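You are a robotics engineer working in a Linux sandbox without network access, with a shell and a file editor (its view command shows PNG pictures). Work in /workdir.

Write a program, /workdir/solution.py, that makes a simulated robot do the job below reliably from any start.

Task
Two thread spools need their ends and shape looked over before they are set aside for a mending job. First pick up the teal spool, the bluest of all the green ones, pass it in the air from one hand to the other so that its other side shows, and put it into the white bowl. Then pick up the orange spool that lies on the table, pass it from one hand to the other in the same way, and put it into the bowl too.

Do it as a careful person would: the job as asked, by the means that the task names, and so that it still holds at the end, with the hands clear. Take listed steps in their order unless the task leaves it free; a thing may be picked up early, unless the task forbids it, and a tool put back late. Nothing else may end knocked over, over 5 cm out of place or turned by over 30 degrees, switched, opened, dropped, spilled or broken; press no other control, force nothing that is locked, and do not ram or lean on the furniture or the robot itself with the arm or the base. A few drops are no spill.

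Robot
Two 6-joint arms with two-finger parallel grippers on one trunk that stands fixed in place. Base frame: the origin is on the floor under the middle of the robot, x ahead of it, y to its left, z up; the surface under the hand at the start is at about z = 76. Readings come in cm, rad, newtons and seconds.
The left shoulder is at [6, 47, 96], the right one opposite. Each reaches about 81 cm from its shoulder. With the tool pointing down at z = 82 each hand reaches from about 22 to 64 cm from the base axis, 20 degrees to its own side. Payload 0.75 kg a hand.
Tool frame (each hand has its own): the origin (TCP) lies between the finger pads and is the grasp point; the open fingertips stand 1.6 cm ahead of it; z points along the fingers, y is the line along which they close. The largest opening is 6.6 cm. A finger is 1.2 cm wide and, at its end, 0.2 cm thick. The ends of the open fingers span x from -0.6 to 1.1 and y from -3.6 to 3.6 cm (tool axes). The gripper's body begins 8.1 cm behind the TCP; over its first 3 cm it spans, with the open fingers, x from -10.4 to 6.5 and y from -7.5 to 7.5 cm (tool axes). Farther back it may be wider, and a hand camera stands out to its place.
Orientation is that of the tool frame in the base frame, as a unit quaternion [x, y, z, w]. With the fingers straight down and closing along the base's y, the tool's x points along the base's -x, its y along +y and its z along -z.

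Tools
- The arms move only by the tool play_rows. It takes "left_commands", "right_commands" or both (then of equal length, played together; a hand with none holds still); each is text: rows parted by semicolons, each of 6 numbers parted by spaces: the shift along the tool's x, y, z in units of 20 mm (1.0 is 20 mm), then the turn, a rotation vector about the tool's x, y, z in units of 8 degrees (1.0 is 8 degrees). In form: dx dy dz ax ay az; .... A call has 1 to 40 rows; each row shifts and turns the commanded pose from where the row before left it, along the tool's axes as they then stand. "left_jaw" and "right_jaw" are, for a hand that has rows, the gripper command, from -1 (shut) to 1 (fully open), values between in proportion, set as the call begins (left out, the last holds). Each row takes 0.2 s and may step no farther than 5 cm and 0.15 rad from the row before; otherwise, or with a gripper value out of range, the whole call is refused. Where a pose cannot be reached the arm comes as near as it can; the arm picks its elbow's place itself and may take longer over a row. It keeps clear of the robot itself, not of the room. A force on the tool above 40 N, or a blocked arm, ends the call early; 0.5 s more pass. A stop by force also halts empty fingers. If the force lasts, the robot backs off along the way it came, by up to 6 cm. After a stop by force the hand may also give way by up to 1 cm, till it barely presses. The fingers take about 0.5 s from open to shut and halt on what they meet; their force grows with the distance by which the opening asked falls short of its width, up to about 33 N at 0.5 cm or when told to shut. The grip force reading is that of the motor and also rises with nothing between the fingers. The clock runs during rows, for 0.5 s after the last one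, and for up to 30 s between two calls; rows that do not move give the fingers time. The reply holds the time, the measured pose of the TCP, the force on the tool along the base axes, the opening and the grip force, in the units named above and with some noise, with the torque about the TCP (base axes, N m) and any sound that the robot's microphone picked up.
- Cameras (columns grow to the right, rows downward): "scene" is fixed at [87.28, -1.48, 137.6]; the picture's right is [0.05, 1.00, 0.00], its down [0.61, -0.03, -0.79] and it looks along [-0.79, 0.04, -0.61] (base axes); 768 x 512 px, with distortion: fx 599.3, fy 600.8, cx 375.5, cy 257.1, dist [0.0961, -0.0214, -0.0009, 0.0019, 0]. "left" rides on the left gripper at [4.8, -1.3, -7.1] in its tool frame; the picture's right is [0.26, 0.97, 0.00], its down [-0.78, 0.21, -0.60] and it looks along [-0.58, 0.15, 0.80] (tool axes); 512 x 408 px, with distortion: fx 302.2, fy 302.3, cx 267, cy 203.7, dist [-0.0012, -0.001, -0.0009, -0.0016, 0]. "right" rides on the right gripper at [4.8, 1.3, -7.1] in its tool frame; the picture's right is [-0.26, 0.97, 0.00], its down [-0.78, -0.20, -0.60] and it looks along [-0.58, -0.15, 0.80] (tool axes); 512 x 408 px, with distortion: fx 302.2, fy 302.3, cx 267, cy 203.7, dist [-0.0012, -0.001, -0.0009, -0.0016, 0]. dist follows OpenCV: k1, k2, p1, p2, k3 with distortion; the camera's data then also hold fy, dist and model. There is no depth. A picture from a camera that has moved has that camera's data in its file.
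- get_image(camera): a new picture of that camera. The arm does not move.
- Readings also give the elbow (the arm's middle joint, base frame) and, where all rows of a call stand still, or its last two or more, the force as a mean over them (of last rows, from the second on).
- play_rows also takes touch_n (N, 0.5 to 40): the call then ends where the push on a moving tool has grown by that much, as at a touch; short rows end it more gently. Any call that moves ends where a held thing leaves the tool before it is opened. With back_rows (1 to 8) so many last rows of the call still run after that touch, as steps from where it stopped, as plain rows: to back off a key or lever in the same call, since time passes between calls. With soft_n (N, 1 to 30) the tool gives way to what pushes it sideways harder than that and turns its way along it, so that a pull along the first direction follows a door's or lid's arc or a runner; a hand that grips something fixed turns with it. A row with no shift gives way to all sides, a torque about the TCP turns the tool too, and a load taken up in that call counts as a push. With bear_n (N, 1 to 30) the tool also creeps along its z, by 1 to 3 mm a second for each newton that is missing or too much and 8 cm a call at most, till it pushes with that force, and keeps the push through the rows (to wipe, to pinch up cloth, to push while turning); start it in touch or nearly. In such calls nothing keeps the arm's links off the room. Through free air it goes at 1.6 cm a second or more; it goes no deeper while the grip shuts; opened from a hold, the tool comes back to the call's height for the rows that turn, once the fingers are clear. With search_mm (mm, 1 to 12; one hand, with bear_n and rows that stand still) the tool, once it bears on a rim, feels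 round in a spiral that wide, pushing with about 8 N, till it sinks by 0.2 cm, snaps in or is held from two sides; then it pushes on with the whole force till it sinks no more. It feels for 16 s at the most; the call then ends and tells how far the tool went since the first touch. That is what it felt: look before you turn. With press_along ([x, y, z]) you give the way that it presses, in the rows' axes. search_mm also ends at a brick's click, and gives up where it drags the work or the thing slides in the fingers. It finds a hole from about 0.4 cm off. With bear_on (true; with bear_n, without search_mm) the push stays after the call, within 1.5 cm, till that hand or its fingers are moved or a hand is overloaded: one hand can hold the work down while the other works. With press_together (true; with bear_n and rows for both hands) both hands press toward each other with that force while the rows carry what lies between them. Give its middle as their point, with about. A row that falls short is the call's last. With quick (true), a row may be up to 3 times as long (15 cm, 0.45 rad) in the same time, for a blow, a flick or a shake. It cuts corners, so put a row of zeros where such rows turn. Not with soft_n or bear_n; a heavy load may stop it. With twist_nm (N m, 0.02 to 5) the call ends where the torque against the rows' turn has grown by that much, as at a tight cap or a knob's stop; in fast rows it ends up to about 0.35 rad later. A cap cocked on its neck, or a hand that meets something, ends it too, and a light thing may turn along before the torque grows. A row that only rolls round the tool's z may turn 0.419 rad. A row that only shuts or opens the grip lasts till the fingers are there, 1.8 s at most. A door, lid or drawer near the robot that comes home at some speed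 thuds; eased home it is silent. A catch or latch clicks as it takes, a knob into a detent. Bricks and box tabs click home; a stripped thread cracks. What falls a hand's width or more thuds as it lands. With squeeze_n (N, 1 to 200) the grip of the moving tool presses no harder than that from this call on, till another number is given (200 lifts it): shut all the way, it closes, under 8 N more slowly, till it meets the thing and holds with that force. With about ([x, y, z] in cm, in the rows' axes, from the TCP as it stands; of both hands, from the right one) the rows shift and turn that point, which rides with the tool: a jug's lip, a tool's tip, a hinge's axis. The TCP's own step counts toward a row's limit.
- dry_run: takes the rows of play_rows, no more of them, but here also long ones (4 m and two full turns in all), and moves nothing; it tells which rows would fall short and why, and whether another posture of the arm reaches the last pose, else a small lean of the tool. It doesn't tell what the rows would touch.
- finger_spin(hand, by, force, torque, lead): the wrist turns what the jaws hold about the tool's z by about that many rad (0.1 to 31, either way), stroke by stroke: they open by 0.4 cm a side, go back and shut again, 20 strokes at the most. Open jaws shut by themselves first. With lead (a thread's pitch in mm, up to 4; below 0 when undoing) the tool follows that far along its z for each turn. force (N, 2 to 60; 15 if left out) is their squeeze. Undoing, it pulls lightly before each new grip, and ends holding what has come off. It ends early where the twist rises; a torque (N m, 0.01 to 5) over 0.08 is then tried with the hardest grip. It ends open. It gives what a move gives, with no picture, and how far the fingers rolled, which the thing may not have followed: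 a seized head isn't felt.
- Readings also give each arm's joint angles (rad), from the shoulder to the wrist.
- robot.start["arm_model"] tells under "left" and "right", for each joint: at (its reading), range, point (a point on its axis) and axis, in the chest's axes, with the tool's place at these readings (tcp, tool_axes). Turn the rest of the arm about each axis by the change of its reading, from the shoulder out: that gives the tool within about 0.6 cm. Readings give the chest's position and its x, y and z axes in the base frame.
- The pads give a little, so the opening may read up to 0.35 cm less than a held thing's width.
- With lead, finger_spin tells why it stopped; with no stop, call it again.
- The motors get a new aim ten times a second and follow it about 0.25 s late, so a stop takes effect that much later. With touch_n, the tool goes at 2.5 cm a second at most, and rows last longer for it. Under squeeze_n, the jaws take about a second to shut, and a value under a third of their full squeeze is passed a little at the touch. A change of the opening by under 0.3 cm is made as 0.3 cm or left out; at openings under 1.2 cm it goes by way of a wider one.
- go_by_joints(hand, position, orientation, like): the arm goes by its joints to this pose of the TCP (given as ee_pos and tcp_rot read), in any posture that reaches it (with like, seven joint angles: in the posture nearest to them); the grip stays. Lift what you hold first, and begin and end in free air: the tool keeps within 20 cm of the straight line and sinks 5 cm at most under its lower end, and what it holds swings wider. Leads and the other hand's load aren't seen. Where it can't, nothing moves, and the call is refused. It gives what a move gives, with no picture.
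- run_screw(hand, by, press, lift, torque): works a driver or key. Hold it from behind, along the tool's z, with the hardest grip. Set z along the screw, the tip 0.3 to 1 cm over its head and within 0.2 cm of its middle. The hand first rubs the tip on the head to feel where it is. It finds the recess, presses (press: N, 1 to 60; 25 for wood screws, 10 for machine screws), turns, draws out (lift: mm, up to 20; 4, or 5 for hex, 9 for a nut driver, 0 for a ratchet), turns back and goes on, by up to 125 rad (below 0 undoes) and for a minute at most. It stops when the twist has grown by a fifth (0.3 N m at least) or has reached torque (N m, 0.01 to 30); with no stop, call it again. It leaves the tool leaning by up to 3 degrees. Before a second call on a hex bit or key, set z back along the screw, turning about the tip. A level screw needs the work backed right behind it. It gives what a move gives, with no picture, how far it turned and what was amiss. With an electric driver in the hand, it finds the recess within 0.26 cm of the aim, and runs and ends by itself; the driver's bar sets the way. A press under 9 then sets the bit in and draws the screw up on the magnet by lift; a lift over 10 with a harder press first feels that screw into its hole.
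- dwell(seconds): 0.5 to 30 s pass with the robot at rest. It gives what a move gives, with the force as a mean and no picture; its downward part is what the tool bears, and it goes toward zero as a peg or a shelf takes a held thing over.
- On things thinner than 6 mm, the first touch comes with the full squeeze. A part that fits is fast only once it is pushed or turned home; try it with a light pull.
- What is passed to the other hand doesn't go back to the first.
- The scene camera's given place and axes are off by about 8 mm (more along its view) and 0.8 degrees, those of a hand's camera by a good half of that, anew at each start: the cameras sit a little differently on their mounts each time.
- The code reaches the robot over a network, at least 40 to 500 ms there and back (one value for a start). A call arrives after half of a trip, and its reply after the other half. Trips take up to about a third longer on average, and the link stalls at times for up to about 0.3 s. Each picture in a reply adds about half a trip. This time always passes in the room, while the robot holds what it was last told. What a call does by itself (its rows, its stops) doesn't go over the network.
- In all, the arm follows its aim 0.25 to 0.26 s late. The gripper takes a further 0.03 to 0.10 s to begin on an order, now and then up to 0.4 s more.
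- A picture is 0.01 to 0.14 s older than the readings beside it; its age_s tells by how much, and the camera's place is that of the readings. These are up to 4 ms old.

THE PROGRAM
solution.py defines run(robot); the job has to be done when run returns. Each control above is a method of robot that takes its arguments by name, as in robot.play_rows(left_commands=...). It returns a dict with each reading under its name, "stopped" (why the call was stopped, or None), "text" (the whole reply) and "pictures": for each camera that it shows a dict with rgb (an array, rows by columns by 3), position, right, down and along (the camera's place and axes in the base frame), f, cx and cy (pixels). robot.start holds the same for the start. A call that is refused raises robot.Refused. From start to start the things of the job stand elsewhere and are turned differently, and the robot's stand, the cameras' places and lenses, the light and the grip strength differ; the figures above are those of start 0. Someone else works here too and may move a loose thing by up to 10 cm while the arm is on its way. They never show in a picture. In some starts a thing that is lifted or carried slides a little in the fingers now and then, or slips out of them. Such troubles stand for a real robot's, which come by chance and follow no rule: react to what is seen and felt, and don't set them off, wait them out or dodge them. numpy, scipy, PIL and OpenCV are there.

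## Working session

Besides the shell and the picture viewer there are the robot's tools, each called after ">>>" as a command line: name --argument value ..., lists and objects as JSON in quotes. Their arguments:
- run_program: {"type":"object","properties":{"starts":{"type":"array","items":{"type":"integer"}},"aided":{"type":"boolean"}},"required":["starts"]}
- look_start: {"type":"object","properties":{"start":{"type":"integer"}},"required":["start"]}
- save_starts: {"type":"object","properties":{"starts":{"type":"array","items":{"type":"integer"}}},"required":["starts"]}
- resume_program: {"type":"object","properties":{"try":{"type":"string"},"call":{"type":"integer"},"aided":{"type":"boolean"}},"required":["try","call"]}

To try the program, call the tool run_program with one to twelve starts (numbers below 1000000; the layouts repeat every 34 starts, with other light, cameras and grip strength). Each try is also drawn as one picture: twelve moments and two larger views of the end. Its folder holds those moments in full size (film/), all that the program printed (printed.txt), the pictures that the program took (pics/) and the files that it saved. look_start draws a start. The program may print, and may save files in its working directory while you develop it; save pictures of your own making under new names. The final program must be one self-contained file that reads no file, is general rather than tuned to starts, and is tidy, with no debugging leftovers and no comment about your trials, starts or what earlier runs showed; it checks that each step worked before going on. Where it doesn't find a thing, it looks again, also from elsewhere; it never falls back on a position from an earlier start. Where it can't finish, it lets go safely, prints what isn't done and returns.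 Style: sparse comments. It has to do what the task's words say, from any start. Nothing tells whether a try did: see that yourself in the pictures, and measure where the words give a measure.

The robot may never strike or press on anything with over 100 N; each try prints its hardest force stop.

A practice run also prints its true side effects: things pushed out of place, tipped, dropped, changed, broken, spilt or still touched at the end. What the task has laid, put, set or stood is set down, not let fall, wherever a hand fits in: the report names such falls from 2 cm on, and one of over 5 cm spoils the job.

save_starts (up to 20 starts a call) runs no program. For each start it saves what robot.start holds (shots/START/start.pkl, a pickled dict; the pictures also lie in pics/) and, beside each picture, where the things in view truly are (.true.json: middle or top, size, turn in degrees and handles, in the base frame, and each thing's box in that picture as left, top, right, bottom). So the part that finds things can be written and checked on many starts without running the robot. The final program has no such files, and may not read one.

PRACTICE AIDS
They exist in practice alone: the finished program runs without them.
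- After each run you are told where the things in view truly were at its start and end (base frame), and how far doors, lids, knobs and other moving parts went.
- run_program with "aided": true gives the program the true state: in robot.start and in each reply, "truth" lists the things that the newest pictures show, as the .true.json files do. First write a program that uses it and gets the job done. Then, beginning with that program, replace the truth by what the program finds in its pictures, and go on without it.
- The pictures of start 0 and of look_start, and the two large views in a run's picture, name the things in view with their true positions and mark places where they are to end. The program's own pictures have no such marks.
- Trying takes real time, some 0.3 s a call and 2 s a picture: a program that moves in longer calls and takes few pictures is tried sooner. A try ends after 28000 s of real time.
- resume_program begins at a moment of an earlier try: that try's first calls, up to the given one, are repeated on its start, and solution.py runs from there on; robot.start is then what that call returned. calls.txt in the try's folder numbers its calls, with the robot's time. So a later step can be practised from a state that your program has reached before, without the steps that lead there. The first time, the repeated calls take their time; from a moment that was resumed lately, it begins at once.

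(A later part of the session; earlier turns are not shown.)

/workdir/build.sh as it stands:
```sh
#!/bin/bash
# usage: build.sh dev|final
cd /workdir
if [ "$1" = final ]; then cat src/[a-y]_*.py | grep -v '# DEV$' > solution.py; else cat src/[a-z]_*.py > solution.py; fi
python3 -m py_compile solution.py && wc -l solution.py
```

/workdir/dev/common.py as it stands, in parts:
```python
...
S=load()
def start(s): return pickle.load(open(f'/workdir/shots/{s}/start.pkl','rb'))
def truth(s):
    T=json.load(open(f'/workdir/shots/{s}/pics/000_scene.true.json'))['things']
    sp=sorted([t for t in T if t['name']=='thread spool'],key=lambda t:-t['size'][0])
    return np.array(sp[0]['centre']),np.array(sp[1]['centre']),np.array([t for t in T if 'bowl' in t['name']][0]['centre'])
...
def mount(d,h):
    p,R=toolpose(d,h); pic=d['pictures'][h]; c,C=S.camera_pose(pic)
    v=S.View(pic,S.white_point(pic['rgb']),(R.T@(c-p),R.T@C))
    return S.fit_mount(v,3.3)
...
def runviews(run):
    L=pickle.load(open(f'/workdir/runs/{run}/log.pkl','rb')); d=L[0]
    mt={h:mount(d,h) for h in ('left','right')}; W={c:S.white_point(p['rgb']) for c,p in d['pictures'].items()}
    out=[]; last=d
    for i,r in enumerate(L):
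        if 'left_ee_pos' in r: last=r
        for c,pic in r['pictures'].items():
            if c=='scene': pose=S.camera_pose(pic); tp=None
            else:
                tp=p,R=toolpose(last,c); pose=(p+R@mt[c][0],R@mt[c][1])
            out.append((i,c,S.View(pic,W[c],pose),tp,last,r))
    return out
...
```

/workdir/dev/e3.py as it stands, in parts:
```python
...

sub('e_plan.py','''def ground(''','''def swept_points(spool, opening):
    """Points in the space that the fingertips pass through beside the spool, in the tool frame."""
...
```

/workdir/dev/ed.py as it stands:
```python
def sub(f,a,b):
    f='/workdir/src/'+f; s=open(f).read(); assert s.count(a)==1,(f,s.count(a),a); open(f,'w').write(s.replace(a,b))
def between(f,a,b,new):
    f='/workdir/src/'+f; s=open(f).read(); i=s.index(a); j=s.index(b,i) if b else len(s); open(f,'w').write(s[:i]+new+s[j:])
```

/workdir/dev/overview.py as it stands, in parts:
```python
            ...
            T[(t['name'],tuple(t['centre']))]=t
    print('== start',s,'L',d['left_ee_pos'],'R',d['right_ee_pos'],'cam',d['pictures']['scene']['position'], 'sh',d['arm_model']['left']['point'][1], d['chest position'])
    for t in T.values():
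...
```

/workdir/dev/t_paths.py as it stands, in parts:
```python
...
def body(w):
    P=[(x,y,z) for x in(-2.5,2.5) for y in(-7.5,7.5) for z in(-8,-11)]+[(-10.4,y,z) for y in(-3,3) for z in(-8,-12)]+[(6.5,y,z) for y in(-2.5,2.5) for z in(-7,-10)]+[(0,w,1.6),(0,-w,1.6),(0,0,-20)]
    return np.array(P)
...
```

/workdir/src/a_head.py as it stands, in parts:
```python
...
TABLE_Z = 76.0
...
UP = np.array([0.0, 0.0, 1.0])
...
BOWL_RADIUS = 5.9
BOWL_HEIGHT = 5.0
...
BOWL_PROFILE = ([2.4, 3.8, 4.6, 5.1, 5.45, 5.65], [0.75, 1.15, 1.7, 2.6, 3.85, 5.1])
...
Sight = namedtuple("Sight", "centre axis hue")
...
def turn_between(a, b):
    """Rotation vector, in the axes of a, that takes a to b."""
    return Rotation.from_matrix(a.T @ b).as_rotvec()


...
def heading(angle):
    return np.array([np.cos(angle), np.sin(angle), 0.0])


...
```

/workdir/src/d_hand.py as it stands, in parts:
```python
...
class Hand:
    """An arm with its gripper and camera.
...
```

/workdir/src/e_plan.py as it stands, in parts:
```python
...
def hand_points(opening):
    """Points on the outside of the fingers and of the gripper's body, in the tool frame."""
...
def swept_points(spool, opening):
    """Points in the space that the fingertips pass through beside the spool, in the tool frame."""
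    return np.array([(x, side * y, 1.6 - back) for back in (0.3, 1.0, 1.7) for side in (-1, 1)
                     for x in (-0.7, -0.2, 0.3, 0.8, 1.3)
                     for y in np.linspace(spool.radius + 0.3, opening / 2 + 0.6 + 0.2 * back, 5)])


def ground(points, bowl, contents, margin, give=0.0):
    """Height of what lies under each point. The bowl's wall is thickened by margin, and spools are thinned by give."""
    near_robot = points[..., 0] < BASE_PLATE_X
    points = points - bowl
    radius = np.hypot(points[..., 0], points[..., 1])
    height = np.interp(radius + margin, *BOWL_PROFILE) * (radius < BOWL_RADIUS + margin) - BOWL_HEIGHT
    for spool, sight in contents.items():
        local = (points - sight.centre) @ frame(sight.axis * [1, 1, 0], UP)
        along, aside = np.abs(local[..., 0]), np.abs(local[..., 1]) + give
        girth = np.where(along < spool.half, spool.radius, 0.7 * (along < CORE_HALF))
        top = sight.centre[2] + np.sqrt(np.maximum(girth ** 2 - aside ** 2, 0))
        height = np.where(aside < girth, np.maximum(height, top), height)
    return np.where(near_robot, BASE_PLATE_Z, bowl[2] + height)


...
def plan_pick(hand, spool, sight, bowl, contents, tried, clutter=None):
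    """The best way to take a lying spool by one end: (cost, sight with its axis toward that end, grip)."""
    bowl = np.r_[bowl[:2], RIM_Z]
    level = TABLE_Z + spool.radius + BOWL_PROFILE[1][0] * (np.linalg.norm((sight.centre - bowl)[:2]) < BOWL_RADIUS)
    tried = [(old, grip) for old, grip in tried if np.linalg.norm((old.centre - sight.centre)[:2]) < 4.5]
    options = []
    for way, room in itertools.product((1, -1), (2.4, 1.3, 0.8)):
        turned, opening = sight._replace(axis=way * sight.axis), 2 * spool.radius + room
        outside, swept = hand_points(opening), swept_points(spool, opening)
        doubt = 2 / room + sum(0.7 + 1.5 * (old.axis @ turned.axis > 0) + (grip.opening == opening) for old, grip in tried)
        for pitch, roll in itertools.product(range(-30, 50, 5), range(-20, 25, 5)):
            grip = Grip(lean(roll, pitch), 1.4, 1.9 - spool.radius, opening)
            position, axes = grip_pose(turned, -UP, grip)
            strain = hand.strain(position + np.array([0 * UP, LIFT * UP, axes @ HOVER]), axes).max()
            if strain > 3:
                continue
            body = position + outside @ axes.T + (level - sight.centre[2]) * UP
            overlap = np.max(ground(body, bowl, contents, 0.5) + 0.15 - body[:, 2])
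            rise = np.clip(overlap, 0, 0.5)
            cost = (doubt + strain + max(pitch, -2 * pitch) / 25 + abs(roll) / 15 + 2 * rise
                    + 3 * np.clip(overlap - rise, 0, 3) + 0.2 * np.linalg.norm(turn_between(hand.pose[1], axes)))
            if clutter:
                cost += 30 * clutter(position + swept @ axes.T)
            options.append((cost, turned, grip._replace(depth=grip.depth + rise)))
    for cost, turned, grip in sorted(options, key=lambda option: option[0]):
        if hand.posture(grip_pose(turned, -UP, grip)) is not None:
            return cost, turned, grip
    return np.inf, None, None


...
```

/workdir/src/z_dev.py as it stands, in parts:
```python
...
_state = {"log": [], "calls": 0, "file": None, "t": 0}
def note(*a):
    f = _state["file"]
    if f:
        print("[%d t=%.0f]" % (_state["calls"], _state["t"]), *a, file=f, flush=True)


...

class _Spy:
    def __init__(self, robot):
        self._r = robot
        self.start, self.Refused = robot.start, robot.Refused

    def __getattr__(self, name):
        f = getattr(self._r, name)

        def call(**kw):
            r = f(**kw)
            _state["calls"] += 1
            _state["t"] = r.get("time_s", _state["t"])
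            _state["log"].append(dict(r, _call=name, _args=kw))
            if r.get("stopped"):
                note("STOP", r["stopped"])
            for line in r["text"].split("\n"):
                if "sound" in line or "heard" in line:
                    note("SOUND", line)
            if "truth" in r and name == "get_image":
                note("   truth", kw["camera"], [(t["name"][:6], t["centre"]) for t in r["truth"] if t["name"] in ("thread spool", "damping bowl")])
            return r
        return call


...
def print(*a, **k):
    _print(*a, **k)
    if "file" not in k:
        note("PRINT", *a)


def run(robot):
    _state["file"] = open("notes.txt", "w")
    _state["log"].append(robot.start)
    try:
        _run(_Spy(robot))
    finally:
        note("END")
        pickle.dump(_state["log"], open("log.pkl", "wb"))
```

View /workdir/dev/m.png

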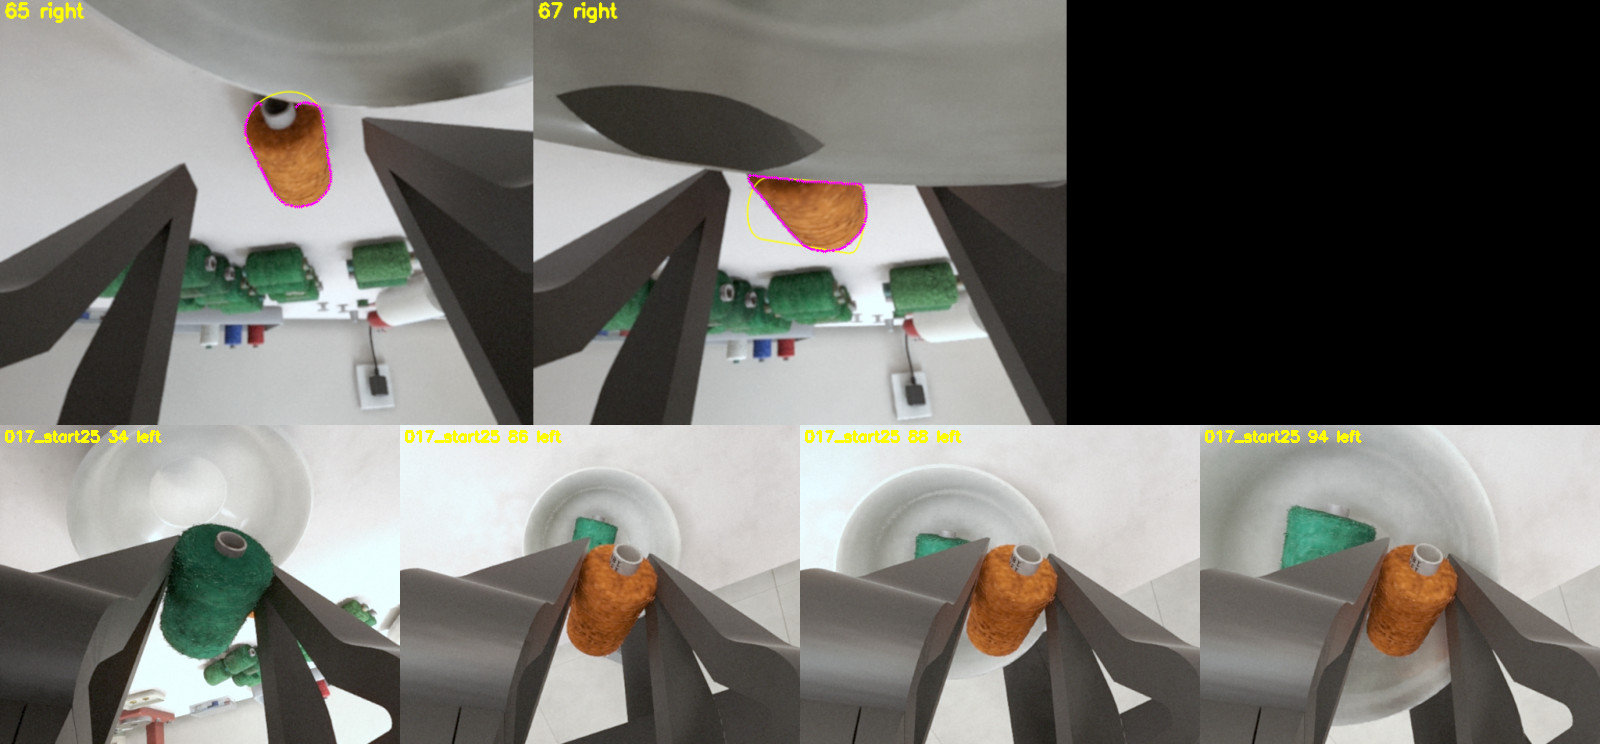

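```bash
cd /workdir/dev; cat > e5.py <<'E'
from ed import *
sub('e_plan.py','''    level = TABLE_Z + spool.radius + BOWL_PROFILE[1][0] * (np.linalg.norm((sight.centre - bowl)[:2]) < BOWL_RADIUS)
''','''    inside = np.linalg.norm((sight.centre - bowl)[:2]) < BOWL_RADIUS
    level = TABLE_Z + spool.radius + BOWL_PROFILE[1][0] * inside
    line_of_sight = np.linspace(hand.mount[0], [1.5, 0, 0.5], 8)
''')
sub('e_plan.py','''        outside, swept = hand_points(opening), swept_points(spool, opening)
''','''        outline, swept = np.vstack([hand_points(opening), line_of_sight]), swept_points(spool, opening)
''')
sub('e_plan.py','''            body = position + outside @ axes.T + (level - sight.centre[2]) * UP
            overlap = np.max(ground(body, bowl, contents, 0.5) + 0.15 - body[:, 2])
''','''            body = position + outline @ axes.T + (level - sight.centre[2]) * UP
            overlap = np.max(ground(body, bowl, contents, 0.5, hollow=inside) + 0.15 - body[:, 2])
''')
sub('e_plan.py','''def ground(points, bowl, contents, margin, give=0.0):
    """Height of what lies under each point. The bowl's wall is thickened by margin, and spools are thinned by give."""''','''def ground(points, bowl, contents, margin, give=0.0, hollow=True):
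    """Height of what lies under each point, with the bowl's wall thickened by margin and spools thinned by give."""''')
sub('e_plan.py','''    height = np.interp(radius + margin, *BOWL_PROFILE) * (radius < BOWL_RADIUS + margin) - BOWL_HEIGHT
''','''    wall = np.interp(radius + margin, *BOWL_PROFILE) if hollow else BOWL_HEIGHT
    height = wall * (radius < BOWL_RADIUS + margin) - BOWL_HEIGHT
''')
E
python3 e5.py; cat > t_pick.py <<'E'
from common import *
class R:
    def __init__(s,d): s.start=d
d=start(0); H=[S.Hand(R(d),c,dict(d)) for c in ('left','right')]
def desc(h,sp,s,b):
    c,t,g=S.plan_pick(h,sp,s,b,{},[])
    if g is None: return 'none'.ljust(30)
    r=np.degrees(S.turn_between(np.eye(3),g.lean))
    return '%5.2f %s roll%4.0f pitch%4.0f d%.1f o%.1f'%(c+0.12*max(b[1]*h.outward,0),'+-'[int(t.axis[0]<0)],r[0],-r[1],g.depth,g.opening)
for s in range(34):
    t,o,b=truth(s); ax=S.heading(np.radians(30))
    print('%2d'%s,b[:2],o[:2],'|',' | '.join(desc(h,sp,S.Sight(c,ax,0),b) for sp,c in ((S.TEAL,t),(S.ORANGE,o)) for h in H if not (sp is S.TEAL and h is H[0])))
E
python3 t_pick.py
```

```text
 0 [32.9  3.1] [44.5  5.5] |  0.96 - roll   0 pitch  -0 d0.1 o5.9 |  1.78 - roll   0 pitch  -0 d0.5 o5.3 |  2.78 - roll   0 pitch  20 d0.5 o5.3
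 1 [35.8  8.4] [49.5  5.5] |  1.37 - roll   0 pitch  10 d0.1 o5.9 |  3.75 - roll   5 pitch  10 d0.6 o5.3 |  3.41 - roll   0 pitch  35 d0.5 o4.2
 2 [29.3 -4.1] [44.5  0.5] |  1.43 - roll   0 pitch  -0 d0.1 o5.9 |  2.84 - roll  10 pitch  -0 d0.8 o5.3 |  2.23 - roll   0 pitch  15 d0.5 o5.3
 3 [31.3  9.4] [44.5 10.5] |  1.38 - roll   0 pitch  10 d0.1 o5.9 |  2.07 - roll   0 pitch  -0 d0.5 o5.3 |  4.34 - roll -10 pitch  30 d0.9 o5.3
 4 [36.3  2.2] [49.5  5.5] |  1.37 - roll   0 pitch  10 d0.1 o5.9 |  3.00 - roll   5 pitch  10 d0.6 o5.3 |  3.58 - roll   0 pitch  30 d0.8 o5.3
 5 [31.3  6.7] [44.5 10.5] |  1.38 - roll   0 pitch  10 d0.1 o5.9 |  1.74 - roll   0 pitch  -0 d0.5 o5.3 |  4.42 - roll -10 pitch  30 d0.9 o5.3
 6 [36.1  9.1] [49.5  0.5] |  0.98 - roll   0 pitch  -0 d0.1 o5.9 |  5.64 - roll  15 pitch  10 d1.0 o5.3 |  2.12 - roll   0 pitch  25 d0.5 o5.3
 7 [29.7  3.5] [44.5 -4.5] |  0.94 - roll   0 pitch  -0 d0.1 o5.9 |  5.22 - roll  20 pitch  -0 d1.0 o5.3 |  1.25 - roll   0 pitch   5 d0.5 o5.3
 8 [29.7  9.1] [44.5  5.5] |  0.96 - roll   0 pitch  -0 d0.1 o5.9 |  2.50 - roll   0 pitch  -0 d0.5 o5.3 |  2.27 - roll   0 pitch  30 d0.5 o5.3
 9 [30.5  5.9] [44.5  5.5] |  0.96 - roll   0 pitch  -0 d0.1 o5.9 |  2.12 - roll   0 pitch  -0 d0.5 o5.3 |  2.34 - roll   0 pitch  25 d0.5 o5.3
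10 [30.3  0.9] [44.5  0.5] |  0.94 - roll   0 pitch  -0 d0.1 o5.9 |  2.94 - roll  10 pitch  -0 d0.8 o5.3 |  1.74 - roll   0 pitch  15 d0.5 o5.3
11 [29.5  5.7] [44.5  5.5] |  0.96 - roll   0 pitch  -0 d0.1 o5.9 |  2.09 - roll   0 pitch  -0 d0.5 o5.3 |  2.34 - roll   0 pitch  25 d0.5 o5.3
12 [36.5  3.3] [49.5  5.5] |  1.37 - roll   0 pitch  10 d0.1 o5.9 |  3.13 - roll   5 pitch  10 d0.6 o5.3 |  3.58 - roll   0 pitch  30 d0.8 o5.3
13 [30.6 10.1] [44.5  5.5] |  0.96 - roll   0 pitch  -0 d0.1 o5.9 |  2.62 - roll   0 pitch  -0 d0.5 o5.3 |  2.27 - roll   0 pitch  30 d0.5 o5.3
14 [31.6  2.9] [44.5 -4.5] |  0.94 - roll   0 pitch  -0 d0.1 o5.9 |  5.15 - roll  20 pitch  -0 d1.0 o5.3 |  1.25 - roll   0 pitch   5 d0.5 o5.3
15 [29.  -0.1] [44.5  0.5] |  0.95 - roll   0 pitch  -0 d0.1 o5.9 |  2.84 - roll  10 pitch  -0 d0.8 o5.3 |  1.75 - roll   0 pitch  15 d0.5 o5.3
16 [33.8 -4.4] [49.5  0.5] |  1.51 - roll   0 pitch  -0 d0.1 o5.9 |  4.55 - roll  15 pitch  10 d1.0 o5.3 |  2.65 - roll   0 pitch  25 d0.5 o5.3
17 [30.3  4.8] [44.5  5.5] |  0.96 - roll   0 pitch  -0 d0.1 o5.9 |  1.99 - roll   0 pitch  -0 d0.5 o5.3 |  2.34 - roll   0 pitch  25 d0.5 o5.3
18 [32.3 -7.1] [44.5 -4.5] |  1.79 - roll   0 pitch  -0 d0.1 o5.9 |  4.80 - roll  20 pitch  -0 d1.0 o5.3 |  2.11 - roll   0 pitch   5 d0.5 o5.3
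19 [30.2 10.4] [44.5  5.5] |  0.96 - roll   0 pitch  -0 d0.1 o5.9 |  2.66 - roll   0 pitch  -0 d0.5 o5.3 |  2.27 - roll   0 pitch  30 d0.5 o5.3
20 [34.3 -0.5] [49.5  0.5] |  1.04 - roll   0 pitch  -0 d0.1 o5.9 |  4.55 - roll  15 pitch  10 d1.0 o5.3 |  2.18 - roll   0 pitch  25 d0.5 o5.3
21 [31.7  1.2] [44.5  0.5] |  0.94 - roll   0 pitch  -0 d0.1 o5.9 |  2.98 - roll  10 pitch  -0 d0.8 o5.3 |  1.74 - roll   0 pitch  15 d0.5 o5.3
22 [32.5  3. ] [44.5  5.5] |  0.96 - roll   0 pitch  -0 d0.1 o5.9 |  1.77 - roll   0 pitch  -0 d0.5 o5.3 |  2.78 - roll   0 pitch  20 d0.5 o5.3
23 [31.9  7.4] [44.5 10.5] |  1.38 - roll   0 pitch  10 d0.1 o5.9 |  1.83 - roll   0 pitch  -0 d0.5 o5.3 |  4.42 - roll -10 pitch  30 d0.9 o5.3
24 [36.6  5.5] [49.5  5.5] |  1.37 - roll   0 pitch  10 d0.1 o5.9 |  3.40 - roll   5 pitch  10 d0.6 o5.3 |  3.41 - roll  -5 pitch  30 d0.7 o5.3
25 [36.4 -0.2] [49.5  0.5] |  1.01 - roll   0 pitch  -0 d0.1 o5.9 |  4.55 - roll  15 pitch  10 d1.0 o5.3 |  2.14 - roll   0 pitch  25 d0.5 o5.3
26 [36.6  9.5] [49.5 10.5] |  1.79 - roll   0 pitch  20 d0.1 o5.9 |  2.56 - roll   0 pitch  -0 d0.5 o5.3 |  6.50 - roll -19 pitch  35 d1.0 o5.3
27 [31.6  8.5] [44.5  5.5] |  0.96 - roll   0 pitch  -0 d0.1 o5.9 |  2.43 - roll   0 pitch  -0 d0.5 o5.3 |  2.47 - roll   0 pitch  25 d0.5 o5.3
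28 [33.2  2.5] [49.5  0.5] |  0.98 - roll   0 pitch  -0 d0.1 o5.9 |  4.85 - roll  15 pitch  10 d1.0 o5.3 |  2.12 - roll   0 pitch  25 d0.5 o5.3
29 [33.4  0.4] [44.5  0.5] |  0.94 - roll   0 pitch  -0 d0.1 o5.9 |  2.88 - roll  10 pitch  -0 d0.8 o5.3 |  3.00 - roll   0 pitch  10 d0.7 o4.2
30 [35.6  4.1] [49.5  5.5] |  1.37 - roll   0 pitch  10 d0.1 o5.9 |  3.23 - roll   5 pitch  10 d0.6 o5.3 |  3.41 - roll  -5 pitch  30 d0.7 o5.3
31 [33.8  5.4] [49.5  0.5] |  0.98 - roll   0 pitch  -0 d0.1 o5.9 |  5.20 - roll  15 pitch  10 d1.0 o5.3 |  2.12 - roll   0 pitch  25 d0.5 o5.3
32 [33.   8.8] [44.5 10.5] |  1.38 - roll   0 pitch  10 d0.1 o5.9 |  1.99 - roll   0 pitch  -0 d0.5 o5.3 |  5.72 - roll -20 pitch  30 d1.0 o5.3
33 [37.2 10.9] [49.5  5.5] |  1.37 - roll   0 pitch  10 d0.1 o5.9 |  4.05 - roll   5 pitch  10 d0.6 o5.3 |  3.41 - roll  -5 pitch  30 d0.7 o5.3
```

```bash
cd /workdir/dev; cat > e6.py <<'E'
from ed import *
sub('e_plan.py','ground(body, bowl, contents, 0.5, hollow=inside)','ground(body, bowl, contents, 0.5 if inside else 0.9, hollow=inside)')
sub('z_dev.py','''        def call(**kw):
            r = f(**kw)
''','''        def call(**kw):
            r = _slip(f, kw) if name == "play_rows" else f(**kw)
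''')
sub('z_dev.py','''class _Spy:''','''SLIPS = {}


def _slip(f, kw):
    import sys
    plan = _state.get("slip")
    side = "left" if "left_commands" in kw else "right"
    rows = kw[side + "_commands"].split(";")
    fr, ctx, hand = sys._getframe(), {}, None
    while fr:
        ctx[fr.f_code.co_name] = fr.f_locals
        fr = fr.f_back
    if plan and len(rows) > 1 and plan[0] in ctx and ctx[plan[0]]["spool"].name[0] == plan[1] and ctx["send"]["self"].shut:
        _state["n"] = _state.get("n", 0) + 1
        if _state["n"] == plan[2]:
            _state["slip"] = None
            f(**{side + "_commands": ";".join(rows[:max(1, int(len(rows) * plan[3]))])})
            f(**{side + "_commands": "0 0 0 0 0 0", side + "_jaw": 2 * (2 * ctx[plan[0]]["spool"].radius + 0.7) / 6.6 - 1})
            r = f(**{side + "_commands": "0 0 0 0 0 0", side + "_jaw": -1})
            return dict(r, stopped="emulated slip")
    return f(**kw)


class _Spy:''')
sub('z_dev.py','''    _state["log"].append(robot.start)
''','''    _state["log"].append(robot.start)
    _state["slip"] = next((v for k, v in SLIPS.items() if np.allclose(k, robot.start["left_ee_pos"] + robot.start["right_ee_pos"], atol=0.1)), None)
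    note("slip plan", _state["slip"])
''')
E
python3 e6.py; cat > slips.py <<'E'
from common import *
import re
plans=eval(sys.argv[1])
tab={tuple(float(x) for x in list(start(s)['left_ee_pos'])+list(start(s)['right_ee_pos'])):p for s,p in plans.items()}
s=open('/workdir/src/z_dev.py').read(); s=re.sub(r'SLIPS = .*',lambda m:'SLIPS = '+repr(tab),s); open('/workdir/src/z_dev.py','w').write(s)
print(type(start(100)['left_ee_pos']))
E
python3 slips.py "{100:('pick','t',1,0.9),101:('pass_over','t',1,0.6),102:('pass_over','o',1,1.0),103:('put','t',1,0.3),104:('put','o',1,0.6),105:('put','o',2,0.3),106:('pass_over','t',1,1.0),107:('put','t',1,0.75)}"; cd ..; ./build.sh dev
```

```text
<class 'list'>
1196 solution.py
```

>>> run_program --starts '[100,101,102,103,104,105,106,107]' --aided true

```text
start 100: the program ran to its end; ended at 192 s after 117 calls; force stops 0; side effects: none; picture: runs/018_start100/film.png
truly, at the start (base frame, cm): thread spool middle [44.6, -3.4, 77.8], turned -60.0 degrees; damping bowl middle [33.0, 8.8, 78.6], turned 90.0 degrees; thread spool middle [44.5, 10.5, 77.4], turned -60.0 degrees; button middle [54.7, -16.2, 76.6], turned -90.0 degrees; button middle [55.8, -18.9, 76.6], turned -40.0 degrees; button middle [54.9, -23.7, 76.6], turned 10.0 degrees; button tray middle [57.0, -20.0, 76.9], turned -87.0 degrees; button middle [58.9, -16.6, 76.6], turned 60.0 degrees; button middle [57.4, -21.2, 76.6], turned 110.0 degrees; button middle [59.2, -23.8, 76.6], turned 160.0 degrees; tailors chalk middle [55.2, -31.9, 76.3], turned -70.0 degrees; taped bottle green thread spool middle [60.9, 6.6, 77.7], turned 34.0 degrees; moss green thread spool middle [56.8, 22.8, 77.5], turned 34.0 degrees; leaf green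 thread spool middle [64.0, 1.9, 77.7], turned 33.0 degrees; forest green thread spool middle [60.1, 14.4, 77.5], turned 33.0 degrees; forest green thread spool middle [59.6, 24.5, 77.5], turned 33.0 degrees
truly, at the end (base frame, cm): thread spool middle [33.2, 9.4, 78.5], turned -88.0 degrees; damping bowl middle [33.1, 8.5, 78.6], turned 88.0 degrees; thread spool middle [32.4, 6.2, 78.7], turned -96.0 degrees; tailors chalk middle [55.2, -31.9, 76.3], turned -70.0 degrees; button middle [54.9, -23.7, 76.6], turned 10.0 degrees; button middle [55.8, -18.9, 76.6], turned -40.0 degrees; button middle [57.4, -21.2, 76.6], turned 110.0 degrees; button tray middle [57.0, -20.0, 76.9], turned -87.0 degrees; button middle [54.7, -16.2, 76.6], turned -90.0 degrees; button middle [59.2, -23.8, 76.6], turned 160.0 degrees; tape dispenser middle [67.0, -33.0, 78.7], turned -8.0 degrees; sponge middle [66.5, -42.0, 77.6]; pressing mat middle [55.0, -62.0, 76.6], turned -89.0 degrees; linen square middle [55.4, -62.3, 77.3], its own corners [[42.0, -50.2, 77.3], [42.8, -73.9, 77.4], [67.1, -73.6, 77.3], [66.4, -49.9, 77.4]], 100% lying open; sticky tape roll middle [69.2, -33.3, 80.5], turned -8.0 degrees
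truly, parts that move: lint roller drum turns from 0 (shut) to 360 (open) degrees: 0 at the start, 0 to 0 on the way, 0 at the end
teal spool: the right hand was stopped (emulated slip)

start 101: the program ran to its end; ended at 248 s after 113 calls; force stops 0; side effects: thread spool was let fall 4 cm into its place; picture: runs/018_start101/film.png
truly, at the start (base frame, cm): thread spool middle [49.6, -8.4, 77.8], turned -60.0 degrees; damping bowl middle [37.2, 10.9, 78.6], turned -180.0 degrees; thread spool middle [49.5, 5.5, 77.4], turned -60.0 degrees; button middle [59.7, -21.2, 76.6], turned -90.0 degrees; button middle [60.8, -23.9, 76.6], turned -40.0 degrees; button middle [59.9, -28.7, 76.6], turned 10.0 degrees; button tray middle [62.0, -25.0, 76.9], turned -87.0 degrees; button middle [63.9, -21.6, 76.6], turned 60.0 degrees; button middle [62.4, -26.2, 76.6], turned 110.0 degrees; button middle [64.2, -28.8, 76.6], turned 160.0 degrees; taped bottle green thread spool middle [65.9, 1.6, 77.7], turned 34.0 degrees; tailors chalk middle [60.2, -36.9, 76.3], turned -70.0 degrees; leaf green thread spool middle [69.0, -3.1, 77.7], turned 33.0 degrees
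truly, at the end (base frame, cm): thread spool middle [38.3, 16.6, 78.5], turned 97.0 degrees; damping bowl middle [38.1, 16.0, 78.6], turned -179.0 degrees; thread spool middle [38.8, 13.4, 79.0], turned 102.0 degrees; tailors chalk middle [60.2, -36.9, 76.3], turned -70.0 degrees; button middle [59.9, -28.7, 76.6], turned 10.0 degrees; felt patch middle [62.0, 38.5, 76.1], turned -85.0 degrees; button middle [60.8, -23.9, 76.6], turned -40.0 degrees; button middle [59.7, -21.2, 76.6], turned -90.0 degrees; button middle [62.4, -26.2, 76.6], turned 110.0 degrees; lint roller middle [66.9, 29.6, 78.5], turned 1.0 degrees; button tray middle [62.0, -25.0, 76.9], turned -87.0 degrees; button middle [64.2, -28.8, 76.6], turned 160.0 degrees; moss green thread spool middle [61.8, 17.8, 77.5], turned 34.0 degrees; button middle [63.9, -21.6, 76.6], turned 60.0 degrees; forest green thread spool middle [64.6, 19.5, 77.5], turned 33.0 degrees
truly, parts that move: lint roller drum turns from 0 (shut) to 360 (open) degrees: 0 at the start, 0 to 0 on the way, 0 at the end; press ram slides from 0 (shut) to 39 (open) mm: -0 at the start, -0 to -0 on the way, -0 at the end; stitch length dial turns from -60 (shut) to 60 (open) degrees: -20 at the start, -20 to -20 on the way, -20 at the end
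teal spool: the right hand was stopped (emulated slip)

start 102: the program ran to its end; ended at 258 s after 126 calls; force stops 0; side effects: none; picture: runs/018_start102/film.png
truly, at the start (base frame, cm): thread spool middle [44.6, -8.4, 77.8], turned -60.0 degrees; damping bowl middle [32.9, 3.1, 78.6], turned -79.0 degrees; thread spool middle [44.5, 5.5, 77.4], turned -60.0 degrees; moss green thread spool middle [56.8, 17.8, 77.5], turned 34.0 degrees; forest green thread spool middle [59.6, 19.5, 77.5], turned 33.0 degrees; forest green thread spool middle [60.1, 9.4, 77.5], turned 33.0 degrees; lint roller middle [61.9, 29.6, 78.5], turned 1.0 degrees; forest green thread spool middle [62.8, 10.8, 77.5], turned 33.0 degrees; taped bottle green thread spool middle [60.9, 1.6, 77.7], turned 34.0 degrees; taped forest green thread spool middle [65.4, 12.6, 77.6], turned 33.0 degrees; taped bottle green thread spool middle [63.6, 3.6, 77.7], turned 34.0 degrees; button middle [54.7, -21.2, 76.6], turned -90.0 degrees; felt patch middle [57.1, 38.5, 76.1], turned -85.0 degrees; taped jade green thread spool middle [68.0, 14.2, 77.5], turned 33.0 degrees; taped jade green thread spool middle [66.4, 5.6, 77.7], turned 34.0 degrees; button middle [55.8, -23.9, 76.6], turned -40.0 degrees
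truly, at the end (base frame, cm): thread spool middle [33.1, 4.1, 78.5], turned -98.0 degrees; damping bowl middle [32.9, 2.9, 78.6], turned -79.0 degrees; thread spool middle [32.2, 0.8, 78.7], turned -121.0 degrees; tailors chalk middle [55.2, -36.9, 76.3], turned -70.0 degrees; button middle [54.9, -28.7, 76.6], turned 10.0 degrees; lint roller middle [61.9, 29.6, 78.5], turned 1.0 degrees; button middle [55.8, -23.9, 76.6], turned -40.0 degrees; button middle [54.7, -21.2, 76.6], turned -90.0 degrees; button middle [57.4, -26.2, 76.6], turned 110.0 degrees; button tray middle [57.0, -25.0, 76.9], turned -87.0 degrees; button middle [59.2, -28.8, 76.6], turned 160.0 degrees; moss green thread spool middle [56.8, 17.8, 77.5], turned 34.0 degrees; button middle [58.9, -21.6, 76.6], turned 60.0 degrees; forest green thread spool middle [59.6, 19.5, 77.5], turned 33.0 degrees; tape dispenser middle [67.0, -38.0, 78.7], turned -8.0 degrees; lint roller drum middle [67.8, 29.7, 78.5], turned to 0.0 degrees (shut 0.0, open 360.0)
truly, parts that move: stitch pattern dial turns from -60 (shut) to 60 (open) degrees: -60 at the start, -60 to -60 on the way, -60 at the end; lint roller drum turns from 0 (shut) to 360 (open) degrees: 0 at the start, 0 to 0 on the way, 0 at the end; stitch length dial turns from -60 (shut) to 60 (open) degrees: -20 at the start, -20 to -20 on the way, -20 at the end; power switch slides from 0 (shut) to 22 (open) mm: 0 at the start, 0 to 0 on the way, 0 at the end
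orange spool: something is in the way of the left fingers
orange spool: the right hand was stopped (emulated slip)

start 103: the program ran to its end; ended at 204 s after 115 calls; force stops 0; side effects: none; picture: runs/018_start103/film.png
truly, at the start (base frame, cm): thread spool middle [49.6, -8.4, 77.8], turned -60.0 degrees; damping bowl middle [35.8, 8.4, 78.6], turned 59.0 degrees; thread spool middle [49.5, 5.5, 77.4], turned -60.0 degrees; button middle [59.7, -21.2, 76.6], turned -90.0 degrees; button middle [60.8, -23.9, 76.6], turned -40.0 degrees; moss green thread spool middle [61.8, 17.8, 77.5], turned 34.0 degrees; button middle [59.9, -28.7, 76.6], turned 10.0 degrees; button tray middle [62.0, -25.0, 76.9], turned -87.0 degrees; button middle [62.4, -26.2, 76.6], turned 110.0 degrees; button middle [63.9, -21.6, 76.6], turned 60.0 degrees; forest green thread spool middle [64.6, 19.5, 77.5], turned 33.0 degrees; forest green thread spool middle [65.1, 9.4, 77.5], turned 33.0 degrees; button middle [64.2, -28.8, 76.6], turned 160.0 degrees; lint roller middle [66.9, 29.6, 78.5], turned 1.0 degrees; tailors chalk middle [60.2, -36.9, 76.3], turned -70.0 degrees; taped bottle green thread spool middle [65.9, 1.6, 77.7], turned 34.0 degrees
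truly, at the end (base frame, cm): thread spool middle [34.6, 8.1, 78.8], turned -99.0 degrees; damping bowl middle [35.8, 8.4, 78.6], turned 59.0 degrees; thread spool middle [37.4, 10.9, 79.5], turned 78.0 degrees; tailors chalk middle [60.2, -36.9, 76.3], turned -70.0 degrees; button middle [59.9, -28.7, 76.6], turned 10.0 degrees; felt patch middle [62.0, 38.5, 76.1], turned -85.0 degrees; button middle [60.8, -23.9, 76.6], turned -40.0 degrees; button middle [59.7, -21.2, 76.6], turned -90.0 degrees; button middle [62.4, -26.2, 76.6], turned 110.0 degrees; button tray middle [62.0, -25.0, 76.9], turned -87.0 degrees; lint roller middle [66.9, 29.6, 78.5], turned 1.0 degrees; button middle [64.2, -28.8, 76.6], turned 160.0 degrees; moss green thread spool middle [61.8, 17.8, 77.5], turned 34.0 degrees; button middle [63.9, -21.6, 76.6], turned 60.0 degrees; forest green thread spool middle [64.6, 19.5, 77.5], turned 33.0 degrees
truly, parts that move: lint roller drum turns from 0 (shut) to 360 (open) degrees: 0 at the start, 0 to 0 on the way, 0 at the end; snap press lever turns from 0 (shut) to 32 (open) degrees: -0 at the start, -0 to -0 on the way, -0 at the end; press ram slides from 0 (shut) to 39 (open) mm: -0 at the start, -0 to -0 on the way, -0 at the end
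teal spool: the left hand was stopped (emulated slip)

start 104: the program ran to its end; ended at 249 s after 140 calls; force stops 0; side effects: none; picture: runs/018_start104/film.png
truly, at the start (base frame, cm): thread spool middle [44.6, -13.4, 77.8], turned -60.0 degrees; damping bowl middle [29.3, -4.1, 78.6], turned -169.0 degrees; thread spool middle [44.5, 0.5, 77.4], turned -60.0 degrees; button middle [54.7, -26.2, 76.6], turned -90.0 degrees; button middle [55.8, -28.9, 76.6], turned -40.0 degrees; moss green thread spool middle [56.8, 12.8, 77.5], turned 34.0 degrees; button tray middle [57.0, -30.0, 76.9], turned -87.0 degrees; button middle [54.9, -33.7, 76.6], turned 10.0 degrees; button middle [58.9, -26.6, 76.6], turned 60.0 degrees; forest green thread spool middle [60.1, 4.4, 77.5], turned 33.0 degrees; button middle [57.4, -31.2, 76.6], turned 110.0 degrees; forest green thread spool middle [59.6, 14.5, 77.5], turned 33.0 degrees; taped bottle green thread spool middle [60.9, -3.4, 77.7], turned 34.0 degrees
truly, at the end (base frame, cm): thread spool middle [27.0, -6.2, 78.5], turned -131.0 degrees; damping bowl middle [27.6, -5.4, 78.6], turned 173.0 degrees; thread spool middle [28.8, -3.6, 78.6], turned -142.0 degrees; button middle [54.9, -33.7, 76.6], turned 10.0 degrees; tailors chalk middle [55.2, -41.9, 76.3], turned -70.0 degrees; button middle [54.7, -26.2, 76.6], turned -90.0 degrees; button middle [55.8, -28.9, 76.6], turned -40.0 degrees; felt patch middle [57.1, 33.5, 76.1], turned -85.0 degrees; button tray middle [57.0, -30.0, 76.9], turned -87.0 degrees; button middle [57.4, -31.2, 76.6], turned 110.0 degrees; button middle [59.2, -33.8, 76.6], turned 160.0 degrees; lint roller middle [61.9, 24.6, 78.5], turned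 1.0 degrees; button middle [58.9, -26.6, 76.6], turned 60.0 degrees; moss green thread spool middle [56.8, 12.8, 77.5], turned 34.0 degrees; forest green thread spool middle [59.6, 14.5, 77.5], turned 33.0 degrees; tape dispenser middle [67.0, -43.0, 78.7], turned -8.0 degrees
truly, parts that move: power switch slides from 0 (shut) to 22 (open) mm: 0 at the start, 0 to 0 on the way, 0 at the end; lint roller drum turns from 0 (shut) to 360 (open) degrees: 0 at the start, 0 to 0 on the way, 0 at the end; stitch length dial turns from -60 (shut) to 60 (open) degrees: -20 at the start, -20 to -20 on the way, -20 at the end; speed slider slides from 0 (shut) to 40 (open) mm: 0 at the start, 0 to 0 on the way, 0 at the end; stitch pattern dial turns from -60 (shut) to 60 (open) degrees: -60 at the start, -60 to -60 on the way, -60 at the end
orange spool: the left hand was stopped (emulated slip)
orange spool: it isn't where it was
orange spool: it isn't where it was

start 105: the program ran to its end; ended at 250 s after 137 calls; force stops 0; side effects: spool orange was dropped, not set down; thread spool was let fall 8 cm into its place; picture: runs/018_start105/film.png
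truly, at the start (base frame, cm): thread spool middle [44.6, -3.4, 77.8], turned -60.0 degrees; damping bowl middle [31.3, 9.4, 78.6], turned 171.0 degrees; thread spool middle [44.5, 10.5, 77.4], turned -60.0 degrees; moss green thread spool middle [56.8, 22.8, 77.5], turned 34.0 degrees; button middle [54.7, -16.2, 76.6], turned -90.0 degrees; forest green thread spool middle [59.6, 24.5, 77.5], turned 33.0 degrees; forest green thread spool middle [60.1, 14.4, 77.5], turned 33.0 degrees; button middle [55.8, -18.9, 76.6], turned -40.0 degrees; lint roller middle [61.9, 34.6, 78.5], turned 1.0 degrees; forest green thread spool middle [62.8, 15.8, 77.5], turned 33.0 degrees; button middle [58.9, -16.6, 76.6], turned 60.0 degrees; button tray middle [57.0, -20.0, 76.9], turned -87.0 degrees; button middle [54.9, -23.7, 76.6], turned 10.0 degrees; taped bottle green thread spool middle [60.9, 6.6, 77.7], turned 34.0 degrees; button middle [57.4, -21.2, 76.6], turned 110.0 degrees; taped forest green thread spool middle [65.4, 17.6, 77.6], turned 33.0 degrees
truly, at the end (base frame, cm): thread spool middle [31.0, 10.4, 78.5], turned -74.0 degrees; damping bowl middle [31.3, 9.4, 78.6], turned 169.0 degrees; thread spool middle [31.6, 7.2, 78.7], turned -75.0 degrees; tailors chalk middle [55.2, -31.9, 76.3], turned -70.0 degrees; button middle [54.9, -23.7, 76.6], turned 10.0 degrees; button tray middle [57.0, -20.0, 76.9], turned -87.0 degrees; button middle [54.7, -16.2, 76.6], turned -90.0 degrees; tape dispenser middle [67.0, -33.0, 78.7], turned -8.0 degrees; sponge middle [66.5, -42.0, 77.6]; pressing mat middle [55.0, -62.0, 76.6], turned -89.0 degrees; linen square middle [55.4, -62.3, 77.3], its own corners [[42.0, -50.2, 77.3], [42.9, -73.9, 77.4], [67.1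, -73.6, 77.3], [66.4, -49.9, 77.4]], 100% lying open; sticky tape roll middle [69.2, -33.3, 80.5], turned -8.0 degrees
truly, parts that move: snap press lever turns from 0 (shut) to 32 (open) degrees: -0 at the start, -0 to -0 on the way, -0 at the end; press ram slides from 0 (shut) to 39 (open) mm: -0 at the start, -0 to -0 on the way, -0 at the end; lint roller drum turns from 0 (shut) to 360 (open) degrees: 0 at the start, 0 to 0 on the way, 0 at the end
orange spool: the right hand was stopped (emulated slip)
orange spool: it isn't where it was
orange spool: it isn't where it was
orange spool: the right hand can't reach there

start 106: the program ran to its end; ended at 224 s after 116 calls; force stops 0; side effects: none; picture: runs/018_start106/film.png
truly, at the start (base frame, cm): thread spool middle [49.6, -8.4, 77.8], turned -60.0 degrees; damping bowl middle [36.3, 2.2, 78.6], turned -135.0 degrees; thread spool middle [49.5, 5.5, 77.4], turned -60.0 degrees; moss green thread spool middle [61.8, 17.8, 77.5], turned 34.0 degrees; button middle [59.7, -21.2, 76.6], turned -90.0 degrees; forest green thread spool middle [64.6, 19.5, 77.5], turned 33.0 degrees; button middle [60.8, -23.9, 76.6], turned -40.0 degrees; forest green thread spool middle [65.1, 9.4, 77.5], turned 33.0 degrees; button middle [59.9, -28.7, 76.6], turned 10.0 degrees; button tray middle [62.0, -25.0, 76.9], turned -87.0 degrees; button middle [63.9, -21.6, 76.6], turned 60.0 degrees; button middle [62.4, -26.2, 76.6], turned 110.0 degrees; taped bottle green thread spool middle [65.9, 1.6, 77.7], turned 34.0 degrees; lint roller middle [66.9, 29.6, 78.5], turned 1.0 degrees; forest green thread spool middle [67.8, 10.8, 77.5], turned 33.0 degrees; taped bottle green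 thread spool middle [68.6, 3.6, 77.7], turned 34.0 degrees
truly, at the end (base frame, cm): thread spool middle [37.0, 1.5, 78.5], turned 138.0 degrees; damping bowl middle [36.3, 2.0, 78.6], turned -133.0 degrees; thread spool middle [33.9, 2.9, 78.8], turned -30.0 degrees; tailors chalk middle [60.2, -36.9, 76.3], turned -70.0 degrees; button middle [59.9, -28.7, 76.6], turned 10.0 degrees; button middle [60.8, -23.9, 76.6], turned -40.0 degrees; button middle [59.7, -21.2, 76.6], turned -90.0 degrees; button middle [62.4, -26.2, 76.6], turned 110.0 degrees; button tray middle [62.0, -25.0, 76.9], turned -87.0 degrees; button middle [64.2, -28.8, 76.6], turned 160.0 degrees; button middle [63.9, -21.6, 76.6], turned 60.0 degrees
truly, parts that move: stitch pattern dial turns from -60 (shut) to 60 (open) degrees: -60 at the start, -60 to -60 on the way, -60 at the end; power switch slides from 0 (shut) to 22 (open) mm: 0 at the start, 0 to 0 on the way, 0 at the end; snap press lever turns from 0 (shut) to 32 (open) degrees: -0 at the start, -0 to -0 on the way, -0 at the end
teal spool: the right hand was stopped (emulated slip)

start 107: the program ran to its end; ended at 184 s after 118 calls; force stops 0; side effects: spool c1 was dropped, not set down; thread spool was let fall 8 cm into its place; picture: runs/018_start107/film.png
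truly, at the start (base frame, cm): thread spool middle [44.6, -3.4, 77.8], turned -60.0 degrees; damping bowl middle [31.3, 6.7, 78.6], turned -133.0 degrees; thread spool middle [44.5, 10.5, 77.4], turned -60.0 degrees; button middle [54.7, -16.2, 76.6], turned -90.0 degrees; button middle [55.8, -18.9, 76.6], turned -40.0 degrees; button middle [54.9, -23.7, 76.6], turned 10.0 degrees; button tray middle [57.0, -20.0, 76.9], turned -87.0 degrees; button middle [58.9, -16.6, 76.6], turned 60.0 degrees; button middle [57.4, -21.2, 76.6], turned 110.0 degrees; moss green thread spool middle [56.8, 22.8, 77.5], turned 34.0 degrees; button middle [59.2, -23.8, 76.6], turned 160.0 degrees; tailors chalk middle [55.2, -31.9, 76.3], turned -70.0 degrees; forest green thread spool middle [59.6, 24.5, 77.5], turned 33.0 degrees; taped bottle green thread spool middle [60.9, 6.6, 77.7], turned 34.0 degrees; leaf green thread spool middle [64.0, 1.9, 77.7], turned 33.0 degrees; lint roller middle [61.9, 34.6, 78.5], turned 1.0 degrees
truly, at the end (base frame, cm): thread spool middle [31.5, 7.4, 78.5], turned -90.0 degrees; damping bowl middle [31.3, 6.7, 78.6], turned -132.0 degrees; thread spool middle [30.2, 4.1, 79.1], turned -118.0 degrees; tailors chalk middle [55.2, -31.9, 76.3], turned -70.0 degrees; lint roller middle [61.9, 34.6, 78.5], turned 1.0 degrees; felt patch middle [57.1, 43.5, 76.1], turned -85.0 degrees; moss green thread spool middle [56.8, 22.8, 77.5], turned 34.0 degrees; forest green thread spool middle [59.6, 24.5, 77.5], turned 33.0 degrees; button tray middle [57.0, -20.0, 76.9], turned -87.0 degrees; button middle [59.2, -23.8, 76.6], turned 160.0 degrees; tape dispenser middle [67.0, -33.0, 78.7], turned -8.0 degrees; pressing mat middle [55.0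, -62.0, 76.6], turned -89.0 degrees; linen square middle [55.4, -62.3, 77.3], its own corners [[42.0, -50.2, 77.3], [42.8, -73.9, 77.4], [67.1, -73.6, 77.3], [66.4, -49.9, 77.4]], 100% lying open; sponge middle [66.5, -42.0, 77.6]; lint roller drum middle [67.8, 34.7, 78.5], turned to 0.0 degrees (shut 0.0, open 360.0); forest green thread spool middle [60.1, 14.4, 77.5], turned 33.0 degrees
truly, parts that move: snap press lever turns from 0 (shut) to 32 (open) degrees: -0 at the start, -0 to -0 on the way, -0 at the end; press ram slides from 0 (shut) to 39 (open) mm: -0 at the start, -0 to -0 on the way, -0 at the end; lint roller drum turns from 0 (shut) to 360 (open) degrees: 0 at the start, 0 to 0 on the way, 0 at the end
teal spool: the left hand was stopped (emulated slip)
```

```bash
cd /workdir; ls; ls runs | tail -20; wc -l src/*.py; cat build.sh
```

```text
__pycache__
build.sh
dev
pics
runs
shots
solution.py
src
src_bak1
src_bak2
start0
013_start20
013_start9
017_start12
017_start21
017_start22
017_start23
017_start24
017_start25
017_start27
017_start28
017_start29
017_start30
018_start100
018_start101
018_start102
018_start103
018_start104
018_start105
018_start106
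018_start107
  111 src/a_head.py
  228 src/b_vision.py
   76 src/c_bowl.py
  231 src/d_hand.py
  132 src/e_plan.py
  333 src/f_job.py
   85 src/z_dev.py
 1196 total
#!/bin/bash
# usage: build.sh dev|final
cd /workdir
if [ "$1" = final ]; then cat src/[a-y]_*.py | grep -v '# DEV$' > solution.py; else cat src/[a-z]_*.py > solution.py; fi
python3 -m py_compile solution.py && wc -l solution.py
```

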